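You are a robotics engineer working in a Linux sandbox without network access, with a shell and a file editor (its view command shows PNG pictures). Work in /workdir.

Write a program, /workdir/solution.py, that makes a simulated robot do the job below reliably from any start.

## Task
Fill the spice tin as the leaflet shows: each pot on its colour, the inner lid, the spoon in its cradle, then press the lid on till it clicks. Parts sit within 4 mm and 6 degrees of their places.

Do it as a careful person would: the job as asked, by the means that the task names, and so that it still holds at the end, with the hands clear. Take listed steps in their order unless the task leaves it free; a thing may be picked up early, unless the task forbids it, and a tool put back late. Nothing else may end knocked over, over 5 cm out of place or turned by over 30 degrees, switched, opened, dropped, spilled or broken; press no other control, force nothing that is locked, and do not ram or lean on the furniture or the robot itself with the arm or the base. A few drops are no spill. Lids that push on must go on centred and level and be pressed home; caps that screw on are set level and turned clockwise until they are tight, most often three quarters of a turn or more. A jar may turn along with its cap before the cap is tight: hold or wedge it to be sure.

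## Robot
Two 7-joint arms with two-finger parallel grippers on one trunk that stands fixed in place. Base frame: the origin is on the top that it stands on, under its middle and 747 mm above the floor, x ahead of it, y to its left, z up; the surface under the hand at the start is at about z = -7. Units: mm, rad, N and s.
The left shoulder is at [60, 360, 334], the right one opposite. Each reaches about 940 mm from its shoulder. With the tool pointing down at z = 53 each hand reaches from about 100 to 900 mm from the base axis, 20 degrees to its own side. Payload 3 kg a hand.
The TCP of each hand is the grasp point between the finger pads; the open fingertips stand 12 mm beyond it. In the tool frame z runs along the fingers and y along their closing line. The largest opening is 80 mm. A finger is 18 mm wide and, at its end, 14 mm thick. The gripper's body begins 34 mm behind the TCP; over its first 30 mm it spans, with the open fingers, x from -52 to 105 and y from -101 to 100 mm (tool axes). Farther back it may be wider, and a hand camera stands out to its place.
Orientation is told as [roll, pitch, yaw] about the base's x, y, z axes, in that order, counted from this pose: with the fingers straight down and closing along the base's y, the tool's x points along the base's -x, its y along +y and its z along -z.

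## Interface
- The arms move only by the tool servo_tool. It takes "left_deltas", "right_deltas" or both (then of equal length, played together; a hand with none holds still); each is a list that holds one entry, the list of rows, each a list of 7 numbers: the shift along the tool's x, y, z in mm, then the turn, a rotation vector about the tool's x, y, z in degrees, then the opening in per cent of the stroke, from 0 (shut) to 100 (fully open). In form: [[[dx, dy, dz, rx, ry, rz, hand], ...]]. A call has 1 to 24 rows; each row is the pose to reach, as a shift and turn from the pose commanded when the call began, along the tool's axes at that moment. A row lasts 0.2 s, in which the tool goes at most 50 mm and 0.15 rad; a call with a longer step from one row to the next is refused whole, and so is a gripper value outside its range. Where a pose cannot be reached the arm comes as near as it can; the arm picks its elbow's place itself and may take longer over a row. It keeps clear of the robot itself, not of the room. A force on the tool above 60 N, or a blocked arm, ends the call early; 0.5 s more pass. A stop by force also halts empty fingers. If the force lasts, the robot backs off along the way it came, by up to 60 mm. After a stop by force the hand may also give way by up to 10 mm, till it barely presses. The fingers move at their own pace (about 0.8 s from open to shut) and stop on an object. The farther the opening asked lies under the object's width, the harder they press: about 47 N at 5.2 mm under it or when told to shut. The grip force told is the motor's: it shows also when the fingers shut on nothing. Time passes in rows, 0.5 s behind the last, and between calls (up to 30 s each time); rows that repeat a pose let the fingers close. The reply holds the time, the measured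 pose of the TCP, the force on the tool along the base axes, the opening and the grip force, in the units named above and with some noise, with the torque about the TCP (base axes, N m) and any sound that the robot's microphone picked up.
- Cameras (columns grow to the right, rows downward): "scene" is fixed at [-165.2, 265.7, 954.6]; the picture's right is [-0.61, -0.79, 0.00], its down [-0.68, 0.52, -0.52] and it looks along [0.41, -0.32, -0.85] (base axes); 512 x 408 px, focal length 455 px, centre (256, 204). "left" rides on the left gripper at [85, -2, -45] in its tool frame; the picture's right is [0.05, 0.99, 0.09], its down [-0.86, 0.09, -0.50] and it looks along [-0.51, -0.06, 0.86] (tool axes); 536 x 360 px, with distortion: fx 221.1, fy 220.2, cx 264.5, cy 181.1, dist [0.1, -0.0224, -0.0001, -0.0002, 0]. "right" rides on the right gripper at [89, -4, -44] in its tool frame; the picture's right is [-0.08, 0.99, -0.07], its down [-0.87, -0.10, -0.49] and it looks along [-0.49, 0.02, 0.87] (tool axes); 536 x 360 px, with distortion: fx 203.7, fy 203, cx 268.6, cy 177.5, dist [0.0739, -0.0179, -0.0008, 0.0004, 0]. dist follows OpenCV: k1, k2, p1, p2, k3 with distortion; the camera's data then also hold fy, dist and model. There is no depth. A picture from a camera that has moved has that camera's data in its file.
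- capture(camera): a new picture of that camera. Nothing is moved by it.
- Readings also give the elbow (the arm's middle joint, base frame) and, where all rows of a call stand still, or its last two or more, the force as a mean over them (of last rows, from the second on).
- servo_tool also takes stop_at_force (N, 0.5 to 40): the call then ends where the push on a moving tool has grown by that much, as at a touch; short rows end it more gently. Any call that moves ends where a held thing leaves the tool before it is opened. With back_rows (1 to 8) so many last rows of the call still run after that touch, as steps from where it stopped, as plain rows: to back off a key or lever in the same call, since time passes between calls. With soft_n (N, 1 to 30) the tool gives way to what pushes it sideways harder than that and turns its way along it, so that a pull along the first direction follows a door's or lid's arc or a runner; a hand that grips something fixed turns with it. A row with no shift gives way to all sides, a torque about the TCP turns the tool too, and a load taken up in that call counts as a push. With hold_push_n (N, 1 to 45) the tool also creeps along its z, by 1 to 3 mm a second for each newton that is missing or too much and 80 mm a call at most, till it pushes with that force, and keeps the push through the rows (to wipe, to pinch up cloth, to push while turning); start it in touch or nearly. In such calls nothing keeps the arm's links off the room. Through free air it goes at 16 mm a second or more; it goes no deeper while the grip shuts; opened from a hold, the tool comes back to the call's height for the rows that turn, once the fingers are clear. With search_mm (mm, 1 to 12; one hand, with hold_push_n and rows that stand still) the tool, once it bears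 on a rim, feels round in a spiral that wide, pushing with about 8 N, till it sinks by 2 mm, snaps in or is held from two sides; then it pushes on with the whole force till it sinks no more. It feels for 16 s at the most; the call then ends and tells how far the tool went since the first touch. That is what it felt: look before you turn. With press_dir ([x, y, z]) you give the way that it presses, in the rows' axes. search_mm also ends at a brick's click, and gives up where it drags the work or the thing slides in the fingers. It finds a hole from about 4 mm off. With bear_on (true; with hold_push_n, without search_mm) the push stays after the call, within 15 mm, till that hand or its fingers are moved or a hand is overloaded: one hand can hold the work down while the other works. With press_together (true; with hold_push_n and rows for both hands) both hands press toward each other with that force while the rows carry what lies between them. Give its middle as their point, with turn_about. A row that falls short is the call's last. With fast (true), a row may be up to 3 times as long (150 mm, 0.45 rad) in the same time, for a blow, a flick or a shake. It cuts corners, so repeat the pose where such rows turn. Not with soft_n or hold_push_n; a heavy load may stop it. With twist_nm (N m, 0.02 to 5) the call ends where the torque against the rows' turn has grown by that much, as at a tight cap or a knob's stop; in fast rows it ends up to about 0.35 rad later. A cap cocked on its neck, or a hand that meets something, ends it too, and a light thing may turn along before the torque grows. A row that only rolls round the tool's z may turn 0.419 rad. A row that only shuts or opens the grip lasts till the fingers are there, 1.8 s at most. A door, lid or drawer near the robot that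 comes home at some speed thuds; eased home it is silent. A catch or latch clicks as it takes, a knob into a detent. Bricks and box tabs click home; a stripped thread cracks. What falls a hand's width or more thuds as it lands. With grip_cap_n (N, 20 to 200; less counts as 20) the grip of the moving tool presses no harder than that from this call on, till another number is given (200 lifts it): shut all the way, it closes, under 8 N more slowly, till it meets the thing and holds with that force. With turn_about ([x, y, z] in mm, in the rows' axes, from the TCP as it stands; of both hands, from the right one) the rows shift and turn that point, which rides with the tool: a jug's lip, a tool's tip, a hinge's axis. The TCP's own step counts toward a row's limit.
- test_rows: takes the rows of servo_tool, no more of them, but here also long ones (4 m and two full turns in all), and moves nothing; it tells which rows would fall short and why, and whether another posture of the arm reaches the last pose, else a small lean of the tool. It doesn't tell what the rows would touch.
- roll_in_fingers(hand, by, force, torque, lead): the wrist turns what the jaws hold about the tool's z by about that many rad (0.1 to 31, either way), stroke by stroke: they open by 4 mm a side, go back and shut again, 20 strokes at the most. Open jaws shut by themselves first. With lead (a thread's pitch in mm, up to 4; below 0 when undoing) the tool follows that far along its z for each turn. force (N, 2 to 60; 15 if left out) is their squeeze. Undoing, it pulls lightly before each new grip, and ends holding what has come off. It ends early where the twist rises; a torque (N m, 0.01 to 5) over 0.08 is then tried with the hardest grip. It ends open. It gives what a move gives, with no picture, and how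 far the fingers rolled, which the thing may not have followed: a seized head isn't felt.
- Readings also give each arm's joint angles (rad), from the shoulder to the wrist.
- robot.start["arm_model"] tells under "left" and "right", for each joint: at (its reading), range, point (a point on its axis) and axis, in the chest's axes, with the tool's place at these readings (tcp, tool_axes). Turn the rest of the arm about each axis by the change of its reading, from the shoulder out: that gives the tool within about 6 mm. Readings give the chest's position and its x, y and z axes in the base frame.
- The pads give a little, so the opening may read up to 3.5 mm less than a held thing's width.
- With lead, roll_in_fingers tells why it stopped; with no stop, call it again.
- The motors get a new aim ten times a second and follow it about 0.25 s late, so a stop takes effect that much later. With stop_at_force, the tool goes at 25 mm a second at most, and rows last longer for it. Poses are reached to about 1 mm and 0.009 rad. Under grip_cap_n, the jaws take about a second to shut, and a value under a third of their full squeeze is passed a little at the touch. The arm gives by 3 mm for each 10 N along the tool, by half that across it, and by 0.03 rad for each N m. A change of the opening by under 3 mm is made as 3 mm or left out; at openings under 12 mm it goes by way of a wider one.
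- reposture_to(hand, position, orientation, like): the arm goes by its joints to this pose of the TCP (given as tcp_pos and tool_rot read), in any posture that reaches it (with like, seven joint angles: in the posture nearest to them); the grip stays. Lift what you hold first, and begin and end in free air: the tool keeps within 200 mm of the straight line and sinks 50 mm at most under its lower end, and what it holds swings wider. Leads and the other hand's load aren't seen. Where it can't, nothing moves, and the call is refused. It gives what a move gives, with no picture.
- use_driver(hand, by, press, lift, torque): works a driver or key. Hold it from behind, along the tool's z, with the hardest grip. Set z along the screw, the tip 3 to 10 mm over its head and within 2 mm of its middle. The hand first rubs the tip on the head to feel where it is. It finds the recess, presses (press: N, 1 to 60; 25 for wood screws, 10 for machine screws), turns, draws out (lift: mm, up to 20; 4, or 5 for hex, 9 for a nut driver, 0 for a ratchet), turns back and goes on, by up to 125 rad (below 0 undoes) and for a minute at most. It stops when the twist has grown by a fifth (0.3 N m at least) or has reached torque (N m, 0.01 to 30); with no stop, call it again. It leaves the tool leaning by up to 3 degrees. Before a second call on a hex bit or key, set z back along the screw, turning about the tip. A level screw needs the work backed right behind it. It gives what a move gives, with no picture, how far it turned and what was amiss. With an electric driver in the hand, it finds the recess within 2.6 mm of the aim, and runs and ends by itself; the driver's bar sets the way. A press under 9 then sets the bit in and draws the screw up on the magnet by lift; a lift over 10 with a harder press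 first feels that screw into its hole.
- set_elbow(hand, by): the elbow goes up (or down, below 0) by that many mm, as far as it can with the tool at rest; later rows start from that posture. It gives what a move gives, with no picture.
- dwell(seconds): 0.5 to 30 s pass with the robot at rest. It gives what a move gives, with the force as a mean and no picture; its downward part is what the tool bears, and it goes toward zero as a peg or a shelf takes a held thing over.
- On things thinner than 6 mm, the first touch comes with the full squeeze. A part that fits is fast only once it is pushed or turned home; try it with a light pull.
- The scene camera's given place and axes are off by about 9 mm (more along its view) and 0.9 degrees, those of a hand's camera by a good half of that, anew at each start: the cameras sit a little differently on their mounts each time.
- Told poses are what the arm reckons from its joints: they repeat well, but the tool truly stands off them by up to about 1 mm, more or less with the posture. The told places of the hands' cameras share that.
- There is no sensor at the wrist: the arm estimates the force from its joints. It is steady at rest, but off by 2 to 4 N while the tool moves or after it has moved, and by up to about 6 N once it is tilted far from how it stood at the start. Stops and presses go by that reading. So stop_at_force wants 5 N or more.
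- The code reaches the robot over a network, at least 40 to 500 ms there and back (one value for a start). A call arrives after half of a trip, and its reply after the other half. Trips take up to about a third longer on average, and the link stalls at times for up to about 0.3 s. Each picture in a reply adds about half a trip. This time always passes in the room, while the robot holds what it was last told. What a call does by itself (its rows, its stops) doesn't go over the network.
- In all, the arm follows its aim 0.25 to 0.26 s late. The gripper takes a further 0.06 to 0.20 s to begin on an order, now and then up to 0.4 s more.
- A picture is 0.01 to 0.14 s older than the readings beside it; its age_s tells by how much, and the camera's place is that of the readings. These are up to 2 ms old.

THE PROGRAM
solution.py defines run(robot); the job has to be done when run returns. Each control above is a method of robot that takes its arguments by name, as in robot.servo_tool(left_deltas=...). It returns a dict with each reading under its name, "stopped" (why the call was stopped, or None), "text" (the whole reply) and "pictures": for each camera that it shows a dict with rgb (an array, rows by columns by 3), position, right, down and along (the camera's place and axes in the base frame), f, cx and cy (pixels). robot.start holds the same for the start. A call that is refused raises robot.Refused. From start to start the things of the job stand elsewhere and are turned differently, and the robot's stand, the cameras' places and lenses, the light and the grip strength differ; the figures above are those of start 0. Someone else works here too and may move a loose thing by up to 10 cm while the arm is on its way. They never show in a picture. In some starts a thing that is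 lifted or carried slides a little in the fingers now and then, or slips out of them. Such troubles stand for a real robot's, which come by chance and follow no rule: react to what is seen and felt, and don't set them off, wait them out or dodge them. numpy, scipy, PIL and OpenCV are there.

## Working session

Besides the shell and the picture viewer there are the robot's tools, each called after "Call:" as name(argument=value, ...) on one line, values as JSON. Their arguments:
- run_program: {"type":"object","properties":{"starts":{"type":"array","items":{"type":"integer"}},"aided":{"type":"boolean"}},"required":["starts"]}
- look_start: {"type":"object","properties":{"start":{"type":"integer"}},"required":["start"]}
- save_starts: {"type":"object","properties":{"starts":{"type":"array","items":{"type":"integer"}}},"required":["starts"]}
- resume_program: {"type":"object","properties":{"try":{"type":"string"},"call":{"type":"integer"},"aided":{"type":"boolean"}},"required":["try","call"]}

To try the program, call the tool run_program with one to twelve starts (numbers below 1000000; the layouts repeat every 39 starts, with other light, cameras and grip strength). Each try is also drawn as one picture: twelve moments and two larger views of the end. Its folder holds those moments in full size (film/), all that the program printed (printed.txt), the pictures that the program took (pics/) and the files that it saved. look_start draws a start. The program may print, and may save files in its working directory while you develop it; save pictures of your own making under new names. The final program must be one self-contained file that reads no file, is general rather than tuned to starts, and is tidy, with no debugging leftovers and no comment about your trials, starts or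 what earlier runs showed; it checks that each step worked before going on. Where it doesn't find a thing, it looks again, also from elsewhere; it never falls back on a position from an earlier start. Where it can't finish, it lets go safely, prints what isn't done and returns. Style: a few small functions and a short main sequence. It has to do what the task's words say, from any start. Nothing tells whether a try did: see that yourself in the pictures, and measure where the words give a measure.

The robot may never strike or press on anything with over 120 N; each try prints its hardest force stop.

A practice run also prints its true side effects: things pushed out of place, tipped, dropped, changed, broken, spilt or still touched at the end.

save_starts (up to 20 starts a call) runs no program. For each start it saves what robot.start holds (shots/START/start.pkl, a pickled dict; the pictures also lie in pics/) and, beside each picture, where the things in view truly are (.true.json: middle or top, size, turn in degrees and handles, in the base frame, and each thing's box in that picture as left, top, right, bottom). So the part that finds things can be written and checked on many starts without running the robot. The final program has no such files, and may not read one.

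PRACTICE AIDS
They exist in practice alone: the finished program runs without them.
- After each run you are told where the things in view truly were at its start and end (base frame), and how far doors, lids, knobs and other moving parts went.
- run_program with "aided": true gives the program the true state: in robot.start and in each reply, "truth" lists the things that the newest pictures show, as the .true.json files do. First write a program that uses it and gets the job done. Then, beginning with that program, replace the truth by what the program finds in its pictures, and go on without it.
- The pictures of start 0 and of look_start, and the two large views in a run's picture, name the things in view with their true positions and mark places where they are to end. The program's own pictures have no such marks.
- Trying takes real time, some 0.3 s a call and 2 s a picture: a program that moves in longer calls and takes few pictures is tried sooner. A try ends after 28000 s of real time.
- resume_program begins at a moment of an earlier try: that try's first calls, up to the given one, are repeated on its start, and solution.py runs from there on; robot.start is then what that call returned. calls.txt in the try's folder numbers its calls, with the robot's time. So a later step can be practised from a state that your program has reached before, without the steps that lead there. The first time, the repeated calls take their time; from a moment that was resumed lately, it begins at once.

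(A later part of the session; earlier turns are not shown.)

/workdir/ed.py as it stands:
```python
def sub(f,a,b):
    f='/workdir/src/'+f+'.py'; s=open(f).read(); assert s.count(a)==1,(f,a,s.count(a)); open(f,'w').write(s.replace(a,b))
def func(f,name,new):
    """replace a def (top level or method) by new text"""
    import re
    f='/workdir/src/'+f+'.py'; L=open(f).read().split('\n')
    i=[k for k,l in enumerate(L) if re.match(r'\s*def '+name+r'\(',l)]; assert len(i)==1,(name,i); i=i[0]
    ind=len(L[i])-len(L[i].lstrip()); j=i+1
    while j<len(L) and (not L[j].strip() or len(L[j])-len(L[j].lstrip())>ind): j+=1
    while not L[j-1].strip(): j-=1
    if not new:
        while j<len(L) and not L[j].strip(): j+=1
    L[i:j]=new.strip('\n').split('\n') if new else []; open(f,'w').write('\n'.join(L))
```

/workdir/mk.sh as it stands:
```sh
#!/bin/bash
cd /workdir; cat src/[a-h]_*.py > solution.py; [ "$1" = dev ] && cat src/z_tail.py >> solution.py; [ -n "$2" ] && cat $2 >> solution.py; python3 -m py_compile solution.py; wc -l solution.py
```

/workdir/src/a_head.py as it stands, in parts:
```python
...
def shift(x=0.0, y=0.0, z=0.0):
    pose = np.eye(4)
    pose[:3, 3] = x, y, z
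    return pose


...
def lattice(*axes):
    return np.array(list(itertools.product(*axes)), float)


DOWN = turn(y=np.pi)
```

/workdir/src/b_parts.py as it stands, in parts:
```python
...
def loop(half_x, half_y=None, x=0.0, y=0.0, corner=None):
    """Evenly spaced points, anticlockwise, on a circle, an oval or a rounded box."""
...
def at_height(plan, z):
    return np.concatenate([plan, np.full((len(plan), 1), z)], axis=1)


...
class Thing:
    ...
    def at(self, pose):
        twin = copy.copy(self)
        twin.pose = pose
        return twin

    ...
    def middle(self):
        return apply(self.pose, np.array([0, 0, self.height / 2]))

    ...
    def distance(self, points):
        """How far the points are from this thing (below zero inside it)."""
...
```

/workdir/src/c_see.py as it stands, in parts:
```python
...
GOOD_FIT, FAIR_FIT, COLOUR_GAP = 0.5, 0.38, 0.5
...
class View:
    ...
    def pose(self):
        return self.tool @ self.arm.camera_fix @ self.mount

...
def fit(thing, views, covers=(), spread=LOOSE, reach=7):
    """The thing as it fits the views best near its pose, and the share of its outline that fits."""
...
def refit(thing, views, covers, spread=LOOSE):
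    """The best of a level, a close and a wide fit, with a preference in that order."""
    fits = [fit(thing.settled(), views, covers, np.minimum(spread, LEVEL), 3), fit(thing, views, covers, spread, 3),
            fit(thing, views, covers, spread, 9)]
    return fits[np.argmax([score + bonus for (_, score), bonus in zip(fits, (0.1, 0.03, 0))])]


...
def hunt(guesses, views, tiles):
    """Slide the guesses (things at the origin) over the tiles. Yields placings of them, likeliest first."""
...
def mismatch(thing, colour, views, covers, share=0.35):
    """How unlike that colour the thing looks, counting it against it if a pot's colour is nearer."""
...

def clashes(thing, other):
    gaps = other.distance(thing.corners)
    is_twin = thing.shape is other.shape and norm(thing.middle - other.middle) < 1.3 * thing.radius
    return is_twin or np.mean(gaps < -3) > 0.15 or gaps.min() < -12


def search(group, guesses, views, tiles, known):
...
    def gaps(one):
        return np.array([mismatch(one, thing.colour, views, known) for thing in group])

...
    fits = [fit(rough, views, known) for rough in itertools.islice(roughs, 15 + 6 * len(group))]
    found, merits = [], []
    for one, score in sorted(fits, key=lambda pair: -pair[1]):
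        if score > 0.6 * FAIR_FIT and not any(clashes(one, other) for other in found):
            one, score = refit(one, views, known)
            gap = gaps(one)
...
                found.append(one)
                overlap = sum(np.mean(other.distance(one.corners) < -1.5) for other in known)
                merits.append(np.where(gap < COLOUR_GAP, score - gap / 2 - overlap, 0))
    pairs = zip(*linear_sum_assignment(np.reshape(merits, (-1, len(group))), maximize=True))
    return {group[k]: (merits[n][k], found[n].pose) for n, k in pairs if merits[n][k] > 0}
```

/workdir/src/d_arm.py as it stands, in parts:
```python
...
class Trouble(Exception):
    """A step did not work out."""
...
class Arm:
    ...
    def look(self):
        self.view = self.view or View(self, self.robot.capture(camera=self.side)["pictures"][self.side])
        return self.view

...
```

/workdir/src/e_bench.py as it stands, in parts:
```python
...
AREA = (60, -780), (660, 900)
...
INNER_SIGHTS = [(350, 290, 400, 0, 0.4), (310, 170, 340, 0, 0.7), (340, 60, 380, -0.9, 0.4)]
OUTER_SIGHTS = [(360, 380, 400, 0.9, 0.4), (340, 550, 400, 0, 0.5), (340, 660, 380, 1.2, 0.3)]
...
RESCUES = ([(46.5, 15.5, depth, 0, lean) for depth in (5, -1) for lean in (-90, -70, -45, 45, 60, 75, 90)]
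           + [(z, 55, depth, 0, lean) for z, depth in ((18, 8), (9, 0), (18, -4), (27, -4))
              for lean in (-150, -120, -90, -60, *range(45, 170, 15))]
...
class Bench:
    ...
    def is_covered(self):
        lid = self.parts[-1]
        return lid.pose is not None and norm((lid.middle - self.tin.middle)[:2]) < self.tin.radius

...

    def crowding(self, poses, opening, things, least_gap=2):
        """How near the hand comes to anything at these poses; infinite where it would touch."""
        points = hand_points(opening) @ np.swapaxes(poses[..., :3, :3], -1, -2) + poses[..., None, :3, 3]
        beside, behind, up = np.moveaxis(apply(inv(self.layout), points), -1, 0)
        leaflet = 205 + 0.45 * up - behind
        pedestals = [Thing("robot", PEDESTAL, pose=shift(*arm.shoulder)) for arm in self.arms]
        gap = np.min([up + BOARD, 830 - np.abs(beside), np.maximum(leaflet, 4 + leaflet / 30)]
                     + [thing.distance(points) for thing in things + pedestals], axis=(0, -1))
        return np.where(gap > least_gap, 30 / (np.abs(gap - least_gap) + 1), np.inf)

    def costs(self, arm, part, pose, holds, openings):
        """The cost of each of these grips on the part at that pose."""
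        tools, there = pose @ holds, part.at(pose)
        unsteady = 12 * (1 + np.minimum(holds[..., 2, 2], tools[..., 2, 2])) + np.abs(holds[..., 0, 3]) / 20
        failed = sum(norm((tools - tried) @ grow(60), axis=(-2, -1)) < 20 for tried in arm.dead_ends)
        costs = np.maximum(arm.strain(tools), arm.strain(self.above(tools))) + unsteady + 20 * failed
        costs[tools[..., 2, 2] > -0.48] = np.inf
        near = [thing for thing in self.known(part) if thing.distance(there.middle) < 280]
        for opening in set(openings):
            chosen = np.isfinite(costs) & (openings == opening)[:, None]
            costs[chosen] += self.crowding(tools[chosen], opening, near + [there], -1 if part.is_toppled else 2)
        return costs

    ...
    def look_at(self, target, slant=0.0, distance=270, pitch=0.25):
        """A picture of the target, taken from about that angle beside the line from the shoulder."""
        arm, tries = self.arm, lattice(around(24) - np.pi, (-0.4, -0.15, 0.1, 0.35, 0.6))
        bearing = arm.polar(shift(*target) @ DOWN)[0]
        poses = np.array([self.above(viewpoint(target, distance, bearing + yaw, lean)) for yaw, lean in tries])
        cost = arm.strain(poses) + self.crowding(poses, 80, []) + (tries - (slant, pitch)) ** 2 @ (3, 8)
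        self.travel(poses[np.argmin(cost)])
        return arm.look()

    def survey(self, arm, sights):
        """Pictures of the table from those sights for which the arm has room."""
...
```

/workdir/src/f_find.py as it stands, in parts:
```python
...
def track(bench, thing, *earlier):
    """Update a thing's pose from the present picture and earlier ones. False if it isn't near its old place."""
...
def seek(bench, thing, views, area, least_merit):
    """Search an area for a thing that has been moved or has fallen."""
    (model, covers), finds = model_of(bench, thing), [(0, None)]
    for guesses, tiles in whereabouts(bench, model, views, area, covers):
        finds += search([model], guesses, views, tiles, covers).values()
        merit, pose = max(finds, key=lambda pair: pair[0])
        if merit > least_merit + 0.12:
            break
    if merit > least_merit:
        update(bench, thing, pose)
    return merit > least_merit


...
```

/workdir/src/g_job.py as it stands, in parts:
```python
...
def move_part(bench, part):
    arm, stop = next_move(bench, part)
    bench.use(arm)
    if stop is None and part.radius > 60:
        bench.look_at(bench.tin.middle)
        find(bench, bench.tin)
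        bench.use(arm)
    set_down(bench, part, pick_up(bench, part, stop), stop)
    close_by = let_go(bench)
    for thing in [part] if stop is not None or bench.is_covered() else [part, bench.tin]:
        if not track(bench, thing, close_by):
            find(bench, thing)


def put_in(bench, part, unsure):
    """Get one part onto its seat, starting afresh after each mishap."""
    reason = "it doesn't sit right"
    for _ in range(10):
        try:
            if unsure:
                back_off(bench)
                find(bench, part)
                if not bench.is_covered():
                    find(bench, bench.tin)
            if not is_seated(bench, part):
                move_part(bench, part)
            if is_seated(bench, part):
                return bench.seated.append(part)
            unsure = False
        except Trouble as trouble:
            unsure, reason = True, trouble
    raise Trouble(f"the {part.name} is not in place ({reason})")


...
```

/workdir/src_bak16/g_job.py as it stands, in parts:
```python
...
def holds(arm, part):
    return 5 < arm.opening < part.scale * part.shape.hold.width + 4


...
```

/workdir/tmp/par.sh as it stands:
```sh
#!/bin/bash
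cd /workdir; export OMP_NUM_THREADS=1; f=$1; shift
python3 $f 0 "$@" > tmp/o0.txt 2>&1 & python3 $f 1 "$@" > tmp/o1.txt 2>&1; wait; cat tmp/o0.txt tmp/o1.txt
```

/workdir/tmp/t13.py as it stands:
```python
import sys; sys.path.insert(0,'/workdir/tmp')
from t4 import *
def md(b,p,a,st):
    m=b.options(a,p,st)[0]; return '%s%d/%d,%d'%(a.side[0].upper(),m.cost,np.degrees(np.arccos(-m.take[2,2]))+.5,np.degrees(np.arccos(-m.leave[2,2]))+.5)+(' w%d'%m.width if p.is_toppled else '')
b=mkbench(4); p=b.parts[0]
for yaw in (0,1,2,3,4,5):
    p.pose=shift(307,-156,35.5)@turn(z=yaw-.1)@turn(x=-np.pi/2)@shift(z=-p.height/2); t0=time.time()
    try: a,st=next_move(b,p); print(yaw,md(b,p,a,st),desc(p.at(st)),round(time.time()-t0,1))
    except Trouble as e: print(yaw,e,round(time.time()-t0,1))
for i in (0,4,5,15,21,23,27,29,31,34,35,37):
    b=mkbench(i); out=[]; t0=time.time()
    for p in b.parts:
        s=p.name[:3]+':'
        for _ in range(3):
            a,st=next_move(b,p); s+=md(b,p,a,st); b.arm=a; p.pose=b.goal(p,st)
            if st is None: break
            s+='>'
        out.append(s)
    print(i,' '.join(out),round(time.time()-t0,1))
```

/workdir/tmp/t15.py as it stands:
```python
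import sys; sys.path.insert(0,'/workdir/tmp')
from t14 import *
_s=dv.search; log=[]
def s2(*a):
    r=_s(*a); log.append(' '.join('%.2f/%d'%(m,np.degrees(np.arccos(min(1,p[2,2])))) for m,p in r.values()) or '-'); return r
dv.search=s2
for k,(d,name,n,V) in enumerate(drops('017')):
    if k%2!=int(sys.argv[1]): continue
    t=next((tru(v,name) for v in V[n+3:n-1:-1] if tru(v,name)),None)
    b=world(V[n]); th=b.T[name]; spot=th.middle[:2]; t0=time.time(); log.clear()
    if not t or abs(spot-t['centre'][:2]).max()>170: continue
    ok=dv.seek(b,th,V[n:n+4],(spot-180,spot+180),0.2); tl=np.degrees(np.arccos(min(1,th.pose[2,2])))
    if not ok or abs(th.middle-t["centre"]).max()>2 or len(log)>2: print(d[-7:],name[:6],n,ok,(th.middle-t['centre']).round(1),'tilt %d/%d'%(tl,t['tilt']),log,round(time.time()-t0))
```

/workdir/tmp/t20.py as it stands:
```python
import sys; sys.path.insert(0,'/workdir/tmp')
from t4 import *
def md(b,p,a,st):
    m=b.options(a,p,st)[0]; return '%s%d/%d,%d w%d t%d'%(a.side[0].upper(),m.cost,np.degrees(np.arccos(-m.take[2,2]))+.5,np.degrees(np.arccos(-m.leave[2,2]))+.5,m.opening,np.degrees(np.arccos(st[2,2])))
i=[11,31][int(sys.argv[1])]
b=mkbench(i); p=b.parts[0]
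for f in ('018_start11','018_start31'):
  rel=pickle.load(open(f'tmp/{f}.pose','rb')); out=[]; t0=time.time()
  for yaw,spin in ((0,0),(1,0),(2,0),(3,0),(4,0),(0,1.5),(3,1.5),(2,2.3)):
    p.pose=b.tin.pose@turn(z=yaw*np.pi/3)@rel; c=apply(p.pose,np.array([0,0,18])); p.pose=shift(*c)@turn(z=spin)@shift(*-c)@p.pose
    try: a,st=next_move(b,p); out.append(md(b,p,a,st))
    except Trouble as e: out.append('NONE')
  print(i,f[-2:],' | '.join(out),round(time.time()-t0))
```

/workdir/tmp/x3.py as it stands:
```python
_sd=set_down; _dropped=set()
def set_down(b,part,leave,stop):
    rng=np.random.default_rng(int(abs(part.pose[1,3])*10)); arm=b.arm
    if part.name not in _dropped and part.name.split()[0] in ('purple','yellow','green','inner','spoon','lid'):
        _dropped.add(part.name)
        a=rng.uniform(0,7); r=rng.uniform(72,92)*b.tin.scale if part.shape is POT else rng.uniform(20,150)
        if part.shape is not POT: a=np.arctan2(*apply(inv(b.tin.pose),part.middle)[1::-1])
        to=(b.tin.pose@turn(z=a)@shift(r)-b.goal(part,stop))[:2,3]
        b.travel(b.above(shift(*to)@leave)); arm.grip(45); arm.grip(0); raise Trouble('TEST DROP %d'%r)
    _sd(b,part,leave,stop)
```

View /workdir/tmp/a.png

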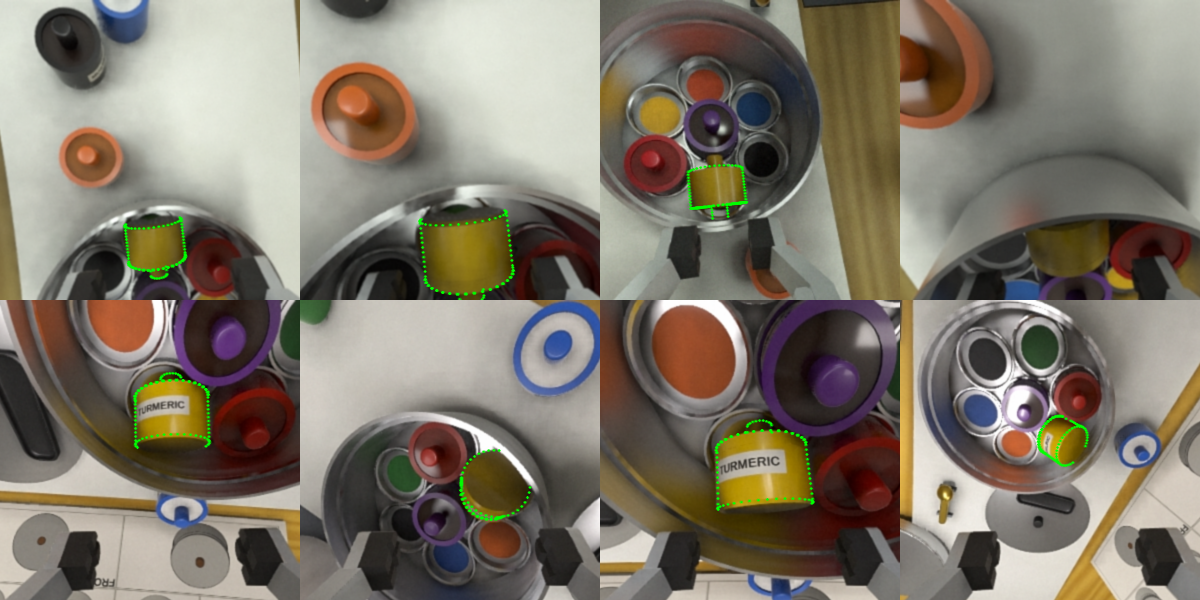

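```bash
cd /workdir && python3 - <<'E'
from ed import *
func('d_arm','hand_points','''
def hand_points(opening, tip):
    """Points on the fingers (as far out as tip), the gripper's body, the camera and the wrist (tool frame)."""
    finger = np.vstack([lattice(np.linspace(-9, 9, 5), np.linspace(0, 14, 4), [tip]),
                        *(lattice((-9, 9), [y], [z]) for y, z in ((15, -5), (20, -13), (25, -21), (26, -30)))])
    return np.vstack([*((finger + (0, opening / 2, 0)) * (1, side, 1) for side in (-1, 1)),
                      lattice((-20, 20), range(-98, 99, 7), [-34]), lattice((-32, 32), range(-100, 101, 20), (-52, -85)),
                      lattice(range(62, 123, 12), (-22, 0, 22), [-38]), lattice((-52, 120), (-20, 20), (-55, -80)),
                      *(at_height(loop(46)[::6], z) for z in (-115, -150, -200, -260))])
''')
sub('e_bench','def crowding(self, poses, opening, things, least_gap=2):','def crowding(self, poses, hand, things, least_gap=2):')
sub('e_bench','points = hand_points(opening) @','points = hand @')
sub('e_bench','self.crowding(poses, 80, [])','self.crowding(poses, hand_points(80, 12), [])')
sub('e_bench','''        for opening in set(openings):
            chosen = np.isfinite(costs) & (openings == opening)[:, None]
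            costs[chosen] += self.crowding(tools[chosen], opening, near + [there], -1 if part.is_toppled else 2)
''','''        tip, least_gap = (12, 0) if part.is_toppled else (6, 2)
        for opening, (back, weight) in itertools.product(set(openings), ((0, 0.8), (18, 0.2), (40, 0.2))):
            chosen, hand = np.isfinite(costs) & (openings == opening)[:, None], hand_points(opening, tip) - (0, 0, back)
            costs[chosen] += weight * self.crowding(tools[chosen], hand, near + [there], least_gap)
''')
sub('e_bench','((18, 8), (9, 0), (18, -4), (27, -4))','((18, 8), (9, 0), (18, -4), (27, -4), (18, -12), (27, -12))')
sub('e_bench','''np.abs(holds[..., 0, 3]) / 20''','''norm(holds[..., :2, 3], axis=-1) / (
            3 if part.is_toppled else 20)''')
func('c_see','clashes','''
def clashes(thing, other):
    is_twin = thing.shape is other.shape and norm(thing.middle - other.middle) < 1.3 * thing.radius
    return is_twin or other.distance(thing.corners).min() < -12
''')
func('c_see','search','''
def search(group, guesses, views, tiles, known):
    """Look for things of one shape on the tiles. Gives a merit and a pose for each that is found."""
    def gaps(one):
        return np.array([mismatch(one, thing.colour, views, known) for thing in group])

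    def doubt(one):
        """Against a find: that it is sunk into other things, or far from where the thing was."""
        was = [min(norm(one.middle - thing.middle), 200) for thing in group if thing.pose is not None]
        return 1.5 * sum(np.mean(other.distance(one.corners) < -1.5) for other in known) + sum(was) / 1500

    roughs = (one for one in itertools.islice(hunt(guesses, views, tiles), 200) if gaps(one).min() < 1.5 * COLOUR_GAP)
    fits = [fit(rough, views, known) for rough in itertools.islice(roughs, 15 + 6 * len(group))]
    fits += [fit(one.at(one.pose @ shift(z=36 * one.scale) @ DOWN), views, known)
             for one, score in fits if one.is_toppled and score > FAIR_FIT]
    found, merits = [], []
    for one, score in sorted(fits, key=lambda pair: doubt(pair[0]) - pair[1]):
        if score > 0.6 * FAIR_FIT and not any(clashes(one, other) for other in found):
            one, score = refit(one, views, known)
            gap = gaps(one)
            if score > 0.85 * FAIR_FIT and gap.min() < COLOUR_GAP and not any(clashes(one, other) for other in known):
                found.append(one)
                merits.append(np.where(gap < COLOUR_GAP, score - gap / 2 - doubt(one), 0))
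    pairs = zip(*linear_sum_assignment(np.reshape(merits, (-1, len(group))), maximize=True))
    return {group[k]: (merits[n][k], found[n].pose) for n, k in pairs if merits[n][k] > 0.1}
''')
func('f_find','find','''
def find(bench, thing, anew=False):
    """Bring a thing's pose up to date, looking ever more widely unless it is at its old place."""
    views = [bench.arm.look()]
    if thing.pose is not None:
        if not anew and track(bench, thing):
            return
        spot = np.r_[thing.middle[:2], bench.layout[2, 3] + 30]
        views.append(bench.look_at(spot, 0, 250, 0.45))
        if not anew and track(bench, thing):
            return
        views += [bench.look_at(spot, bench.arm.sign * next(bench.slants), 290, 0.1) for _ in range(2)]
        if seek(bench, thing, views, (spot[:2] - 180, spot[:2] + 180), 0.27):
            return
    for arm in [] if bench.arm.load else bench.arms:
        views += bench.survey(arm, INNER_SIGHTS + OUTER_SIGHTS)
    if not seek(bench, thing, views, AREA, 0.18):
        raise Trouble(f"the {thing.name} is nowhere to be seen")
''')
sub('f_find','if merit > least_merit + 0.12:','if merit > 0.45:')
sub('g_job','''                find(bench, part)
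                if not''','''                find(bench, part, anew=True)
                if not''')
sub('g_job','''    for thing in [part] if stop is not None or bench.is_covered() else [part, bench.tin]:
        if not track(bench, thing, close_by):
            find(bench, thing)
''','''    if part.pose[2, 2] < 0.95 or not track(bench, part, close_by):
        find(bench, part, anew=True)
    if stop is None and not bench.is_covered() and not track(bench, bench.tin, close_by):
        find(bench, bench.tin)
''')
E
tmp/par.sh tmp/t20.py; python3 tmp/t13.py | tail -12;  tmp/par.sh tmp/t15.py
```

```text
11 11 L26/0,53 w63 t37 | L25/0,53 w63 t37 | L25/0,53 w63 t37 | L25/0,53 w63 t37 | L27/0,53 w63 t37 | L39/30,53 w63 t37 | R40/30,53 w63 t37 | R38/15,0 w44 t90 32
11 31 L39/22,30 w63 t90 | L40/22,30 w63 t90 | L40/22,30 w63 t90 | L41/22,30 w63 t90 | R39/22,30 w63 t90 | NONE | NONE | L29/3,47 w63 t90 37
31 11 L33/30,23 w61 t37 | L36/30,23 w61 t37 | L29/0,53 w61 t37 | L26/0,53 w61 t37 | L29/0,53 w61 t37 | L57/30,53 w23 t37 | L23/0,0 w59 t90 | R38/30,0 w43 t90 26
31 31 NONE | NONE | NONE | NONE | NONE | NONE | NONE | R25/3,45 w61 t90 28
start52 purple 20 True [ 0.5 -0.   0.1] tilt 89/90 ['-', '0.39/89', '-', '0.26/89'] 21
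start52 black  62 True [ 0.4 -0.5 -0.2] tilt 89/90 ['-', '0.27/89', '-', '0.35/89'] 23
_start9 yellow 34 True [-0.4 -0.1 -0.3] tilt 89/90 ['-', '0.42/89', '-', '0.41/89'] 23
_start9 black  62 True [ 0.4  0.8 -0.4] tilt 89/90 ['-', '0.39/89', '-', '-'] 25
start10 orange 42 True [-0.4  0.4  0.2] tilt 139/139 ['-', '0.23/89', '0.60/139'] 10
start52 orange 41 True [-12.9  -8.2  -0.3] tilt 89/90 ['-', '0.43/89', '-', '0.45/89'] 24
start52 blue p 55 True [ 0.2 -0.6  0.2] tilt 139/139 ['-', '0.11/89', '0.46/139'] 7
_start9 orange 41 True [-0.7 -0.4 -1. ] tilt 89/90 ['-', '0.43/89', '-', '-'] 28
_start9 blue p 55 True [ 0.5 -0.3 -0.7] tilt 89/90 ['-', '0.41/89', '-', '0.40/89'] 22Traceback (most recent call last):
  File "/workdir/tmp/t13.py", line 8, in <module>
    try: a,st=next_move(b,p); print(yaw,md(b,p,a,st),desc(p.at(st)),round(time.time()-t0,1))
                                        ~~^^^^^^^^^^
  File "/workdir/tmp/t13.py", line 4, in md
    m=b.options(a,p,st)[0]; return '%s%d/%d,%d'%(a.side[0].upper(),m.cost,np.degrees(np.arccos(-m.take[2,2]))+.5,np.degrees(np.arccos(-m.leave[2,2]))+.5)+(' w%d'%m.width if p.is_toppled else '')
                                                                                                                                                                  ^^^^^^^
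AttributeError: 'Move' object has no attribute 'width'
```

```bash
cd /workdir && sed -i 's/m.width/m.opening/; s/for yaw in (0,1,2,3,4,5)/for yaw in (0,)/' tmp/t13.py; python3 tmp/t13.py | sed 's/,[0-9]*//g'; sed -i "s/('purple','yellow','green','inner','spoon','lid')/('orange','inner','spoon','lid')/" tmp/x3.py; ./mk.sh dev tmp/x3.py
```

```text
0 L26/0 w68 purple c[435.8 137.1  42.7] foot20.0 yaw145.0 tilt37.2 3.5
0 pur:L9/10 red:L10/10 yel:L10/0 ora:L10/0 gre:R9/0 blu:R10/10 bla:R9/0 inn:R9/0 spo:L9/10 lid:R11/20 1.5
4 pur:L9/0 yel:L10/10 ora:L9/0 gre:L9/0 blu:L10/0 bla:L10/10 inn:L9/10 spo:L15/10>L6/0 lid:R12/20 4.2
5 pur:L9/0 red:L10/0 yel:L9/0 ora:R10/10 gre:R10/0 blu:L10/10 bla:L12/20 inn:L9/10 spo:L9/10 lid:L9/0 1.3
15 pur:L12/20 red:L11/10 yel:L10/10 ora:L15/20 gre:L22/20 blu:L26/20 bla:L9/0>R9/0 inn:L11/20 spo:L19/38 lid:L12/20 1.6
21 pur:L9/0 red:L12/20 yel:L9/0 ora:L9/0 gre:R9/0 blu:R10/10 bla:R9/0 inn:R9/0 spo:L15/20>L8/10 lid:R11/10 5.6
23 pur:L9/0 red:R12/20 yel:R10/0 ora:R10/0 gre:R9/0 blu:R10/10 bla:R9/0 inn:R9/0 spo:L17/10 lid:R11/20 1.3
27 pur:L13/20 red:L10/10 yel:L10/10 ora:L19/20 gre:L13/10 blu:L10/10>R12/10 bla:L19/20 inn:L12/20 spo:R13/10 lid:L11/20 1.5
29 pur:R9/0 red:L10/0 yel:L9/0 ora:L18/38>L10/10 gre:L11/10 blu:L12/10 bla:L12/20 inn:L10/10 spo:L9/20 lid:L10/10 1.8
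31 pur:L13/20 red:L13/20 yel:L10/0 gre:L17/20 blu:L17/20 bla:L18/20 inn:L10/20 spo:L14/38 lid:L11/20 0.9
34 pur:L12/20 red:L9/0 yel:L9/0 ora:L12/10 gre:L13/10 blu:L22/20 bla:L14/20 inn:L9/10 spo:L18/38 lid:L11/10 1.1
35 pur:L13/20 red:L33/30 yel:L10/10 ora:L20/20 gre:L29/30 blu:L25/30 bla:L26/30 inn:L12/20 spo:L10/20>L24/45 lid:L13/30 3.2
37 pur:L9/0 red:L9/0 yel:L11/10 ora:L9/0 gre:L9/0 blu:R10/10 bla:R9/0 inn:R9/0 spo:L15/10>L7/0 lid:R11/20 6.0
1270 solution.py
```

Call:
run_program(starts=[12,24], aided=true)

```text
start 12: the program ran to its end; ended at 1413 s after 674 calls; force stops 0; side effects: none; picture: runs/020_start12/film.png
truly, at the start (base frame, mm): yellow spice pot middle [454.0, 319.0, 28.0], turned -175.0 degrees; red spice pot middle [350.0, 130.0, 33.0], turned 126.0 degrees; green spice pot middle [274.0, 146.0, 33.0], turned -3.0 degrees; black spice pot middle [296.0, 338.0, 21.0], turned -99.0 degrees; blue spice pot middle [378.0, 355.0, 21.0], turned -108.0 degrees; orange spice pot middle [229.0, 214.0, 33.0], turned 74.0 degrees; purple spice pot middle [453.0, 170.0, 33.0], turned 135.0 degrees; flat inner lid middle [441.0, -230.0, 15.0], turned 97.0 degrees; brass spice spoon middle [256.0, -236.0, 16.0], turned -89.0 degrees; spice tin lid middle [311.0, -421.0, 28.0], turned 30.0 degrees; leaflet middle [650.0, -101.0, 126.0], turned -88.0 degrees; white prep board middle [361.0, -112.0, 3.0], turned -89.0 degrees; steel spice tin middle [331.0, -38.0, 44.0], turned -89.0 degrees
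truly, at the end (base frame, mm): flat inner lid middle [304.0, -44.0, 77.0], turned -80.0 degrees; brass spice spoon middle [308.0, -83.0, 81.0], turned -45.0 degrees; spice tin lid middle [311.0, -421.0, 28.0], turned 30.0 degrees; green t-shirt middle [441.0, -776.0, -4.0], its own corners (two of the hem, then the upper outer ends) [[295.0, -984.0, -5.0], [596.0, -977.0, -4.0], [669.0, -670.0, -3.0], [208.0, -680.0, -3.0]], the middle of its top edge [437.0, -596.0, -5.0], 100% lying open; wooden tasting tray middle [551.0, 867.0, 4.0], turned -89.0 degrees; white spoon middle [541.0, 857.0, 4.0], turned -74.0 degrees
Stopped: the spoon is not in place (the spoon is nowhere to be seen). Not put in: spoon, lid.

start 24: the program ran to its end; ended at 759 s after 556 calls; force stops 0; side effects: none; picture: runs/020_start24/film.png
truly, at the start (base frame, mm): yellow spice pot middle [428.0, 699.0, 18.0], turned -122.0 degrees; red spice pot middle [482.0, 584.0, 29.0], turned 19.0 degrees; green spice pot middle [177.0, 597.0, 29.0], turned 6.0 degrees; black spice pot middle [483.0, 451.0, 29.0], turned 63.0 degrees; blue spice pot middle [384.0, 572.0, 29.0], turned -177.0 degrees; orange spice pot middle [188.0, 483.0, 29.0], turned 170.0 degrees; purple spice pot middle [479.0, 326.0, 29.0], turned 120.0 degrees; flat inner lid middle [431.0, 118.0, 13.0], turned 69.0 degrees; spice tin lid middle [300.0, -173.0, 25.0], turned -178.0 degrees; leaflet middle [640.0, 241.0, 126.0], turned -88.0 degrees; white prep board middle [355.0, 229.0, 2.0], turned -88.0 degrees; steel spice tin middle [323.0, 306.0, 39.0], turned -88.0 degrees
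truly, at the end (base frame, mm): spice tin lid middle [323.0, 307.0, 85.0], turned -143.0 degrees; steel spice tin middle [323.0, 307.0, 39.0], turned -88.0 degrees; white prep board middle [355.0, 229.0, 2.0], turned -88.0 degrees; green t-shirt middle [447.0, -433.0, -5.0], its own corners (two of the hem, then the upper outer ends) [[305.0, -643.0, -5.0], [606.0, -631.0, -4.0], [673.0, -322.0, -4.0], [213.0, -341.0, -4.0]], the middle of its top edge [440.0, -253.0, -5.0], 100% lying open; leaflet middle [640.0, 241.0, 126.0], turned -88.0 degrees
Done: the tin is filled and its lid has clicked home.
```

```bash
cd /workdir; ./lg.py 020 | cut -c1-900
```

```text
== 020_start12
 ~ ~ ~ s1.041/sc0.85 ~ ~ ~ s1.040/sc0.87
107 purple: L dz0.7 =0.6/0.0
175 red: L dz1.0 =0.6/0.0
213 yellow: L dz0.6 =0.4/0.0
254 orange: R ~ ~ !!290.8 TEST DROP 94!! <SEEK #38 T orange e1 tilt0/0> R dz0.0 =1.1/0.0
351 green: R dz-0.1 =0.4/0.0
388 blue: R dz1.0 =0.6/0.0
428 black: R dz0.6 =0.8/0.0 =1.3/0.0 =1.3/0.0 =1.0/0.0 =1.0/0.0 =0.8/0.0 =0.8/0.0 =1.2/0.0 =1.2/0.0 =0.4/0.0 =0.4/0.0 =0.6/0.0 =0.6/0.0 {#59 black ok sc0.58 mm0.06 e2.5 dt5} =2.9/5.0 =2.9/5.0
477 inner: R !!513.2 TEST DROP 79!! <SEEK #67 T inner e0 tilt0/0> R dz0.1 =0.6/0.1
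582 spoon: L ~ ~ !!625.2 TEST DROP 24!! <SEEK #80 T spoon e1 tilt11/138> L {#81 spoon ok sc0.56 mm0.17 e4.2 dt122} {#82 spoon ok sc0.58 mm0.15 e4.2 dt119} !!671.7 fingers missed spoon!! <SEEK #87 T spoon e7 tilt18/139> L {#88 spoon ok sc0.56 mm0.19 e6.0 dt119} !!715.4 left arm can't move spoon!! <SEEK #93 T spoon e2 tilt11/139> L {#94 spoon ok sc0.62 mm0.19 e4.9 dt125} {#95 spoon ok sc0.60 mm0.16 e3.3 dt123} !!752.6 fingers missed spoon!! <SEEK #100 T spoon e3 tilt3/138> L {#101 spoon LOST sc0.45 mm-1.00 e2.9 dt134} !!799.3 spoon has moved!! <SEEK #106 T spoon e1 tilt28/138> left STOPOVER [425.5 204.3 5.1] {#107 spoon ok sc0.53 mm0.14 e0.8 dt111} {#108 spoon ok sc0.60 mm0.17 e0.9 dt114} {#109 spoon held LOST sc0.17 mm-1.00 e5.3 dt91} JAM16.3 {#110 spoon held LOST sc0.06 mm-1.00 e6.0 dt91} JAM15.9 {#111 spoon held LOST sc0.09 mm-1.00 e5.6 dt90} JAM16.4 !!884.1 spoon doesn't go in!! <SEEK 
== 020_start24
 ~ ~ ~ s0.942/sc0.80 ~ ~ ~ s0.941/sc0.79
69 purple: L - !!110.0 way to purple pot has changed!! <SEEK #21 T purple e0 tilt0/0> L dz0.7 =0.4/0.0
154 red: L dz0.7 =0.7/0.0
183 yellow: L dz1.1 =0.5/0.0
214 orange: L t4 ~ !!234.0 left arm stopped: out of reach!! <SEEK #43 T orange e1 tilt0/0> L !!257.5 left arm can't move orange pot!! ~ <SEEK #49 T orange e1 tilt0/0> L !!298.9 TEST DROP 71!! <SEEK #56 T orange e0 tilt0/0> L ~ {#57 orange ok sc0.54 mm0.41 e0.7 dt0} t2 {#58 orange ok sc0.62 mm0.54 e0.6 dt0} dz1.0 =0.8/0.0
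354 green: L dz0.9 {#66 green ok sc0.48 mm0.65 e0.5 dt0} =0.6/0.0
386 blue: L {#69 tin ok sc0.49 mm0.00 e1.2 dt0} dz0.2 =1.1/0.0
418 black: L ~ dz0.3 {#76 black ok sc0.43 mm0.20 e0.7 dt0} =0.4/0.0 =0.4/0.0 =0.4/0.0 =0.7/0.0 =0.7/0.0 =1.1/0.0 =1.1/0.0 {#77 orange ok sc0.75 mm0.21 e3.7 dt4}
455 orange: NOT3.4/4.5 L {#78 orange ok sc0.68 mm0.21 e3.5 dt0} dz0.5 =0.5/0.0 =0.4/0.0 =0.4/0.0 =1.6/0.0 =1.6/0.0 =0.6/0.0 =0.6/0.0
483 inner: L !!518.3 TEST DROP 59!! <SEEK #90 T inner e0 tilt0/0> L dz-0.0 =0.4/0.4
566 spoon: L !!589.3 TEST DROP 72!! <SEEK #103 T spoon e1 tilt23/26> L {#104 spoon ok sc0.69 mm0.17 e1.8 dt6} {#105 spoon ok sc0.73 mm0.17 e1.6 dt6} {#106 spoon held ok sc0.70 mm-1.00 e4.0 dt2} dz0.1 {#108 spoon ok sc0.74 mm0.17 e5.8 dt2} NOT5.7/1.5 NOT5.7/1.5 L {#109 spoon ok sc0.71 mm0.17 e5.9 dt0} {#110 spoon ok sc0.72 mm0.18 e5.8 dt0} !!646.0 fingers missed spoon!! <SEEK #115 T spoon e1 tilt0/0> =0.4/2.6 =0.4/2.6 =1.4/1.0 =1.4/1.0 {#116 spoon ok sc0.51 mm0.19 e0.8 dt0} =1.0/2.3 =1.0/2.3
677 lid: L ~ {#118 lid ok sc0.72 mm0.12 e2.2 dt0} !!707.9 TEST DROP 111!! <SEEK #124 T lid e2 tilt26/26> L {#126 lid ok sc0.66 mm0.11 e2.1 dt1} {#127 lid ok sc0.63 mm0.14 e2.1 dt1} dz1.4 (heard: snap) =0.9/0.0 =0.5/0.0 =0.5/0.0 END 758.6 cpu 80.5
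```

```bash
cd /workdir && cat mk.sh && ./mk.sh dev && wc -l src/*.py solution.py && cat src/a_head.py src/b_parts.py
```

```text
#!/bin/bash
cd /workdir; cat src/[a-h]_*.py > solution.py; [ "$1" = dev ] && cat src/z_tail.py >> solution.py; [ -n "$2" ] && cat $2 >> solution.py; python3 -m py_compile solution.py; wc -l solution.py
1260 solution.py
    64 src/a_head.py
   175 src/b_parts.py
   327 src/c_see.py
   133 src/d_arm.py
   180 src/e_bench.py
    13 src/exp_common.py
    60 src/explore_arm.py
   114 src/f_find.py
   200 src/g_job.py
    67 src/z_tail.py
  1260 solution.py
  2593 total
"""Fill the spice tin: seven pots, the inner lid, the spoon, then press the lid on.

Lengths are in mm. A pose is a 4 x 4 matrix in the base frame; a thing's own frame lies
in the middle of its foot, with z up. Things are found by matching their outlines to the
pictures of the hand cameras.
"""
import copy
import itertools
import re
from collections import namedtuple
from contextlib import suppress

import cv2
import numpy as np
from numpy.lib.stride_tricks import sliding_window_view
from numpy.linalg import inv, norm
from scipy.optimize import linear_sum_assignment
from scipy.spatial.transform import Rotation


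# ---------------------------------------------------------------- poses

def shift(x=0.0, y=0.0, z=0.0):
    pose = np.eye(4)
    pose[:3, 3] = x, y, z
    return pose


def turn(x=0.0, y=0.0, z=0.0):
    pose = np.eye(4)
    pose[:3, :3] = cv2.Rodrigues(np.array([x, y, z], float))[0]
    return pose


def grow(factor):
    return np.diag([factor, factor, factor, 1.0])


def apply(pose, points):
    return points @ pose[:3, :3].T + pose[:3, 3]


def heading(pose):
    """The turn about the vertical of a roughly upright frame."""
    return np.arctan2(pose[1, 0] - pose[0, 1], pose[0, 0] + pose[1, 1])


def wrap(angle):
    return (angle + np.pi) % (2 * np.pi) - np.pi


def around(count):
    return np.arange(count) * 2 * np.pi / count


def unit(vectors):
    return vectors / (norm(vectors, axis=-1, keepdims=True) + 1e-9)


def lattice(*axes):
    return np.array(list(itertools.product(*axes)), float)


DOWN = turn(y=np.pi)


# ---------------------------------------------------------------- the parts

def loop(half_x, half_y=None, x=0.0, y=0.0, corner=None):
    """Evenly spaced points, anticlockwise, on a circle, an oval or a rounded box."""
    half = np.array([half_x, half_y or half_x], float)
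    bend = half if corner is None else corner
    angle = (np.arange(73) + 0.5) * np.pi / 36
    rays = np.c_[np.cos(angle), np.sin(angle)]
    points = (x, y) + np.sign(rays) * (half - bend) + rays * bend
    run = np.r_[0, np.cumsum(norm(np.diff(points, axis=0), axis=1))]
    stops = np.linspace(0, run[-1], int(16 + run[-1] / 7), endpoint=False)
    return np.column_stack([np.interp(stops, run, column) for column in points.T])


def at_height(plan, z):
    return np.concatenate([plan, np.full((len(plan), 1), z)], axis=1)


def disc(radius, bottom, top):
    return 0, 0, 0, radius, bottom, top


# Sizes are those of a set with a 200 mm tin; the true scale is measured on the tin.
# walls: (loop, bottom, top); tubes: (x, y, inner radius, outer radius, bottom, top);
# skin: points that show the colour.
Shape = namedtuple("Shape", "walls tubes skin hold is_round")
# places: (x, angle askew) at which to grip; tips: the fingertips' height; width: that of the grip.
Hold = namedtuple("Hold", "places tips width")

WELLS = np.r_[[(0.0, 0.0)], 63.4 * np.c_[np.cos(around(6)), np.sin(around(6))]]
FLOOR, WELL_TOP, LEDGE, LID_SEAT, RIM = 4.0, 14.0, 60.0, 64.0, 74.0
CRADLE = shift(0, -48, LEDGE + 6)
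BOARD = 12.0
ON_SIDE, ON_KNOB = 1.57, 2.43  # the tilts at which a toppled pot rests

TIN = Shape(
    walls=[(loop(99.8), RIM, RIM), (loop(96.5), RIM, RIM), (loop(93), LEDGE, LEDGE)]
    + [(loop(21.5, x=x, y=y), 4.4, 4.4) for x, y in WELLS],
    tubes=[(0, 0, 96.5, 100, 0, RIM), (0, 0, 93, 100, 0, LEDGE), disc(93, -60, FLOOR)]
    + [(x, y, 29, 31.7, 0, WELL_TOP) for x, y in WELLS],
    skin=at_height(loop(12), 4.4), hold=None, is_round=False)
POT = Shape(
    walls=[(loop(27.4), 1.0, 36.1), (loop(27.5), 36.1, 36.1), (loop(22.3), 36.3, 36.3),
           (loop(7.8), 34.3, 52.2)],
    tubes=[disc(27.3, 0, 34), (0, 0, 22.3, 27.3, 0, 36), disc(7.8, 34, 52.7)],
    skin=np.vstack([at_height(loop(r), z) for r, z in ((27.5, 7), (27.5, 30), (25, 36), (8, 46))]),
    hold=Hold([(0, 0)], 37.5, 15.5), is_round=True)
INNER_LID = Shape(
    walls=[(loop(95.6), 2.2, 2.2), (loop(9), 3, 17.5), (loop(50, 17, y=-48, corner=11), 3, 9.5)],
    tubes=[disc(95.6, 0, 2.5), disc(9, 3, 18.3)]
    + [(x, -48, 0, 15, 3, 6) for x in (-33, -11, 11, 33)],
    skin=np.vstack([at_height(loop(5), 18.3), at_height(loop(40, 9, y=-48), 6)]),
    hold=Hold([(0, 0)], 4.5, 18), is_round=False)
SPOON = Shape(
    walls=[(loop(17, 12, x=-27), 7.7, 7.7), (loop(27.3, 5.5, x=16.7, corner=4), 1.5, 7)],
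    tubes=[(-27, 0, 0, 11, 0, 8)] + [(x, 0, 0, 4.5, 0, 8) for x in range(-11, 40, 10)],
    skin=np.vstack([at_height(loop(12, 7, x=-27), 8), at_height(loop(22, 2, x=17), 8)]),
    hold=Hold([(0, 0), (17, 0), (33, 0), (-27, 0), (15, 0.6), (15, -0.6)], 3.0, 24), is_round=False)
LID = Shape(
    walls=[(loop(103.8), 22, 22), (loop(104.4), 0, 21.2), (loop(15), 22.5, 42.5)],
    tubes=[disc(104.4, 0, 21.5), disc(15, 22, 44)],
    skin=np.vstack([at_height(loop(9), 44), at_height(loop(15.2), 34)]),
    hold=Hold([(0, 0)], 24.5, 30), is_round=True)

# Colours as red, green and blue shares of the white board's.
POT_COLOURS = {  # in the leaflet's order
    "purple": (0.54, 0.37, 0.66), "red": (0.74, 0.29, 0.28), "yellow": (0.94, 0.81, 0.27),
    "orange": (0.95, 0.53, 0.28), "green": (0.36, 0.57, 0.33), "blue": (0.33, 0.47, 0.79),
    "black": (0.29, 0.29, 0.29)}
BRASS, WALNUT = (0.74, 0.62, 0.29), (0.50, 0.38, 0.30)


class Thing:
    def __init__(self, name, shape, scale=1.0, pose=None, colour=None, seat=None):
        self.name, self.shape, self.scale, self.pose = name, shape, scale, pose
        self.colour, self.seat = colour, seat
        self.radius = scale * max(np.hypot(x, y) + r for x, y, _, r, _, _ in shape.tubes)
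        self.height = scale * max(tube[5] for tube in shape.tubes)

    def at(self, pose):
        twin = copy.copy(self)
        twin.pose = pose
        return twin

    @property
    def middle(self):
        return apply(self.pose, np.array([0, 0, self.height / 2]))

    @property
    def corners(self):
        return apply(self.frame, np.vstack([at_height(plan, z) for plan, *ends in self.shape.walls for z in ends]))

    @property
    def is_toppled(self):
        return self.shape is POT and self.pose[2, 2] < 0.6

    @property
    def frame(self):
        return self.pose @ grow(self.scale)

    def settled(self):
        """This thing, turned about its middle to the nearest tilt at which it can rest on a flat top."""
        tilt = np.arccos(np.clip(self.pose[2, 2], -1, 1))
        change = min(np.array([0, ON_SIDE, ON_KNOB] if self.shape is POT else [0]) - tilt, key=abs)
        axis = unit(np.cross((0, 0, 1), self.pose[:3, 2]))
        return self.at(shift(*self.middle) @ turn(*change * axis) @ shift(*-self.middle) @ self.pose)

    def resting(self, attitude, level):
        """This thing at the origin in that attitude, with its lowest point at that level."""
        return self.at(shift(z=level - self.at(attitude).corners[:, 2].min()) @ attitude)

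    def hides(self, points, eye):
        """Which of the points lie behind this thing, seen from the eye."""
        points, eye = apply(inv(self.frame), points), apply(inv(self.frame), eye)
        x, y, inner, outer, bottom, top = np.array(self.shape.tubes).T[..., None]
        dx, dy, dz = (eye - points).T + 1e-9
        px, py = points[:, 0] - x, points[:, 1] - y
        ends = (np.array([bottom + 0.6, top - 0.6]) - points[:, 2]) / dz
        enter, leave = np.clip(np.sort(ends, axis=0), 0, 1)
        nearest = np.clip(-(px * dx + py * dy) / (dx * dx + dy * dy), enter, leave)
        first, middle, last = (np.hypot(px + t * dx, py + t * dy) for t in (enter, nearest, leave))
        crossed = (middle < outer - 0.6) & (np.maximum(first, last) > inner + 0.6)
        return (crossed & (leave > enter)).any(axis=0)

    def distance(self, points):
        """How far the points are from this thing (below zero inside it)."""
        px, py, pz = np.moveaxis(apply(inv(self.frame), points), -1, 0)
        least = np.inf
        for x, y, inner, outer, bottom, top in self.shape.tubes:
            radius = np.sqrt((px - x) ** 2 + (py - y) ** 2)
            across = np.maximum(radius - outer, inner - radius)
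            least = np.minimum(least, np.maximum(across, np.maximum(pz - top, bottom - pz)))
        return least * self.scale

    def offset(self, pose):
        """How far this thing is from that pose, in mm and in degrees."""
        step = inv(pose) @ self.pose
        cosine = step[2, 2] if self.shape.is_round else (np.trace(step[:3, :3]) - 1) / 2
        return norm(self.middle - self.at(pose).middle), np.degrees(np.arccos(np.clip(cosine, -1, 1)))


def silhouette(shape, eye):
    """Points on the outline of a shape as the eye sees it, and the outline's directions."""
    points, tangents = [], []
    for plan, bottom, top in shape.walls:
        along = at_height(unit(np.roll(plan, -1, axis=0) - np.roll(plan, 1, axis=0)), 0)
        facing = along[:, 1] * (eye[0] - plan[:, 0]) > along[:, 0] * (eye[1] - plan[:, 1])
        for z, shown in ((top, facing != (eye[2] > top)), (bottom, facing | (eye[2] < bottom))):
            points.append(at_height(plan[shown], z))
            tangents.append(along[shown])
        flanks = plan[facing != np.roll(facing, 1)]
        for z in np.arange(bottom + 2, top - 1, 3.0):
            points.append(at_height(flanks, z))
            tangents.append(at_height(0 * flanks, 1))
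    return np.vstack(points), np.vstack(tangents)


def restings(thing, levels, tilts=(0,)):
    """The ways in which a thing may rest on those levels, at those tilts."""
    slants = [turn(tilt * np.cos(way), tilt * np.sin(way)) for tilt in tilts for way in around(int(1 + 24 * np.sin(tilt)))]
    yaws = around(1 if thing.shape.is_round else 24)
    return [thing.resting(slant @ turn(z=yaw) @ shift(z=-thing.height / 3), level)
            for slant in slants for yaw in yaws for level in levels]


def joined(tin, contents):
    """The tin and the parts in it as one thing."""
    walls, tubes = list(TIN.walls), list(TIN.tubes)
    for part in contents:
        (x, y, _), z = apply(inv(tin.frame), part.middle), part.seat[2, 3]
        walls += [(plan + (x, y), bottom + z, top + z) for plan, bottom, top in part.shape.walls]
        tubes += [np.add(tube, (x, y, 0, 0, z, z)) for tube in part.shape.tubes]
    return Thing(tin.name, TIN._replace(walls=walls, tubes=tubes), tin.scale, tin.pose)
```

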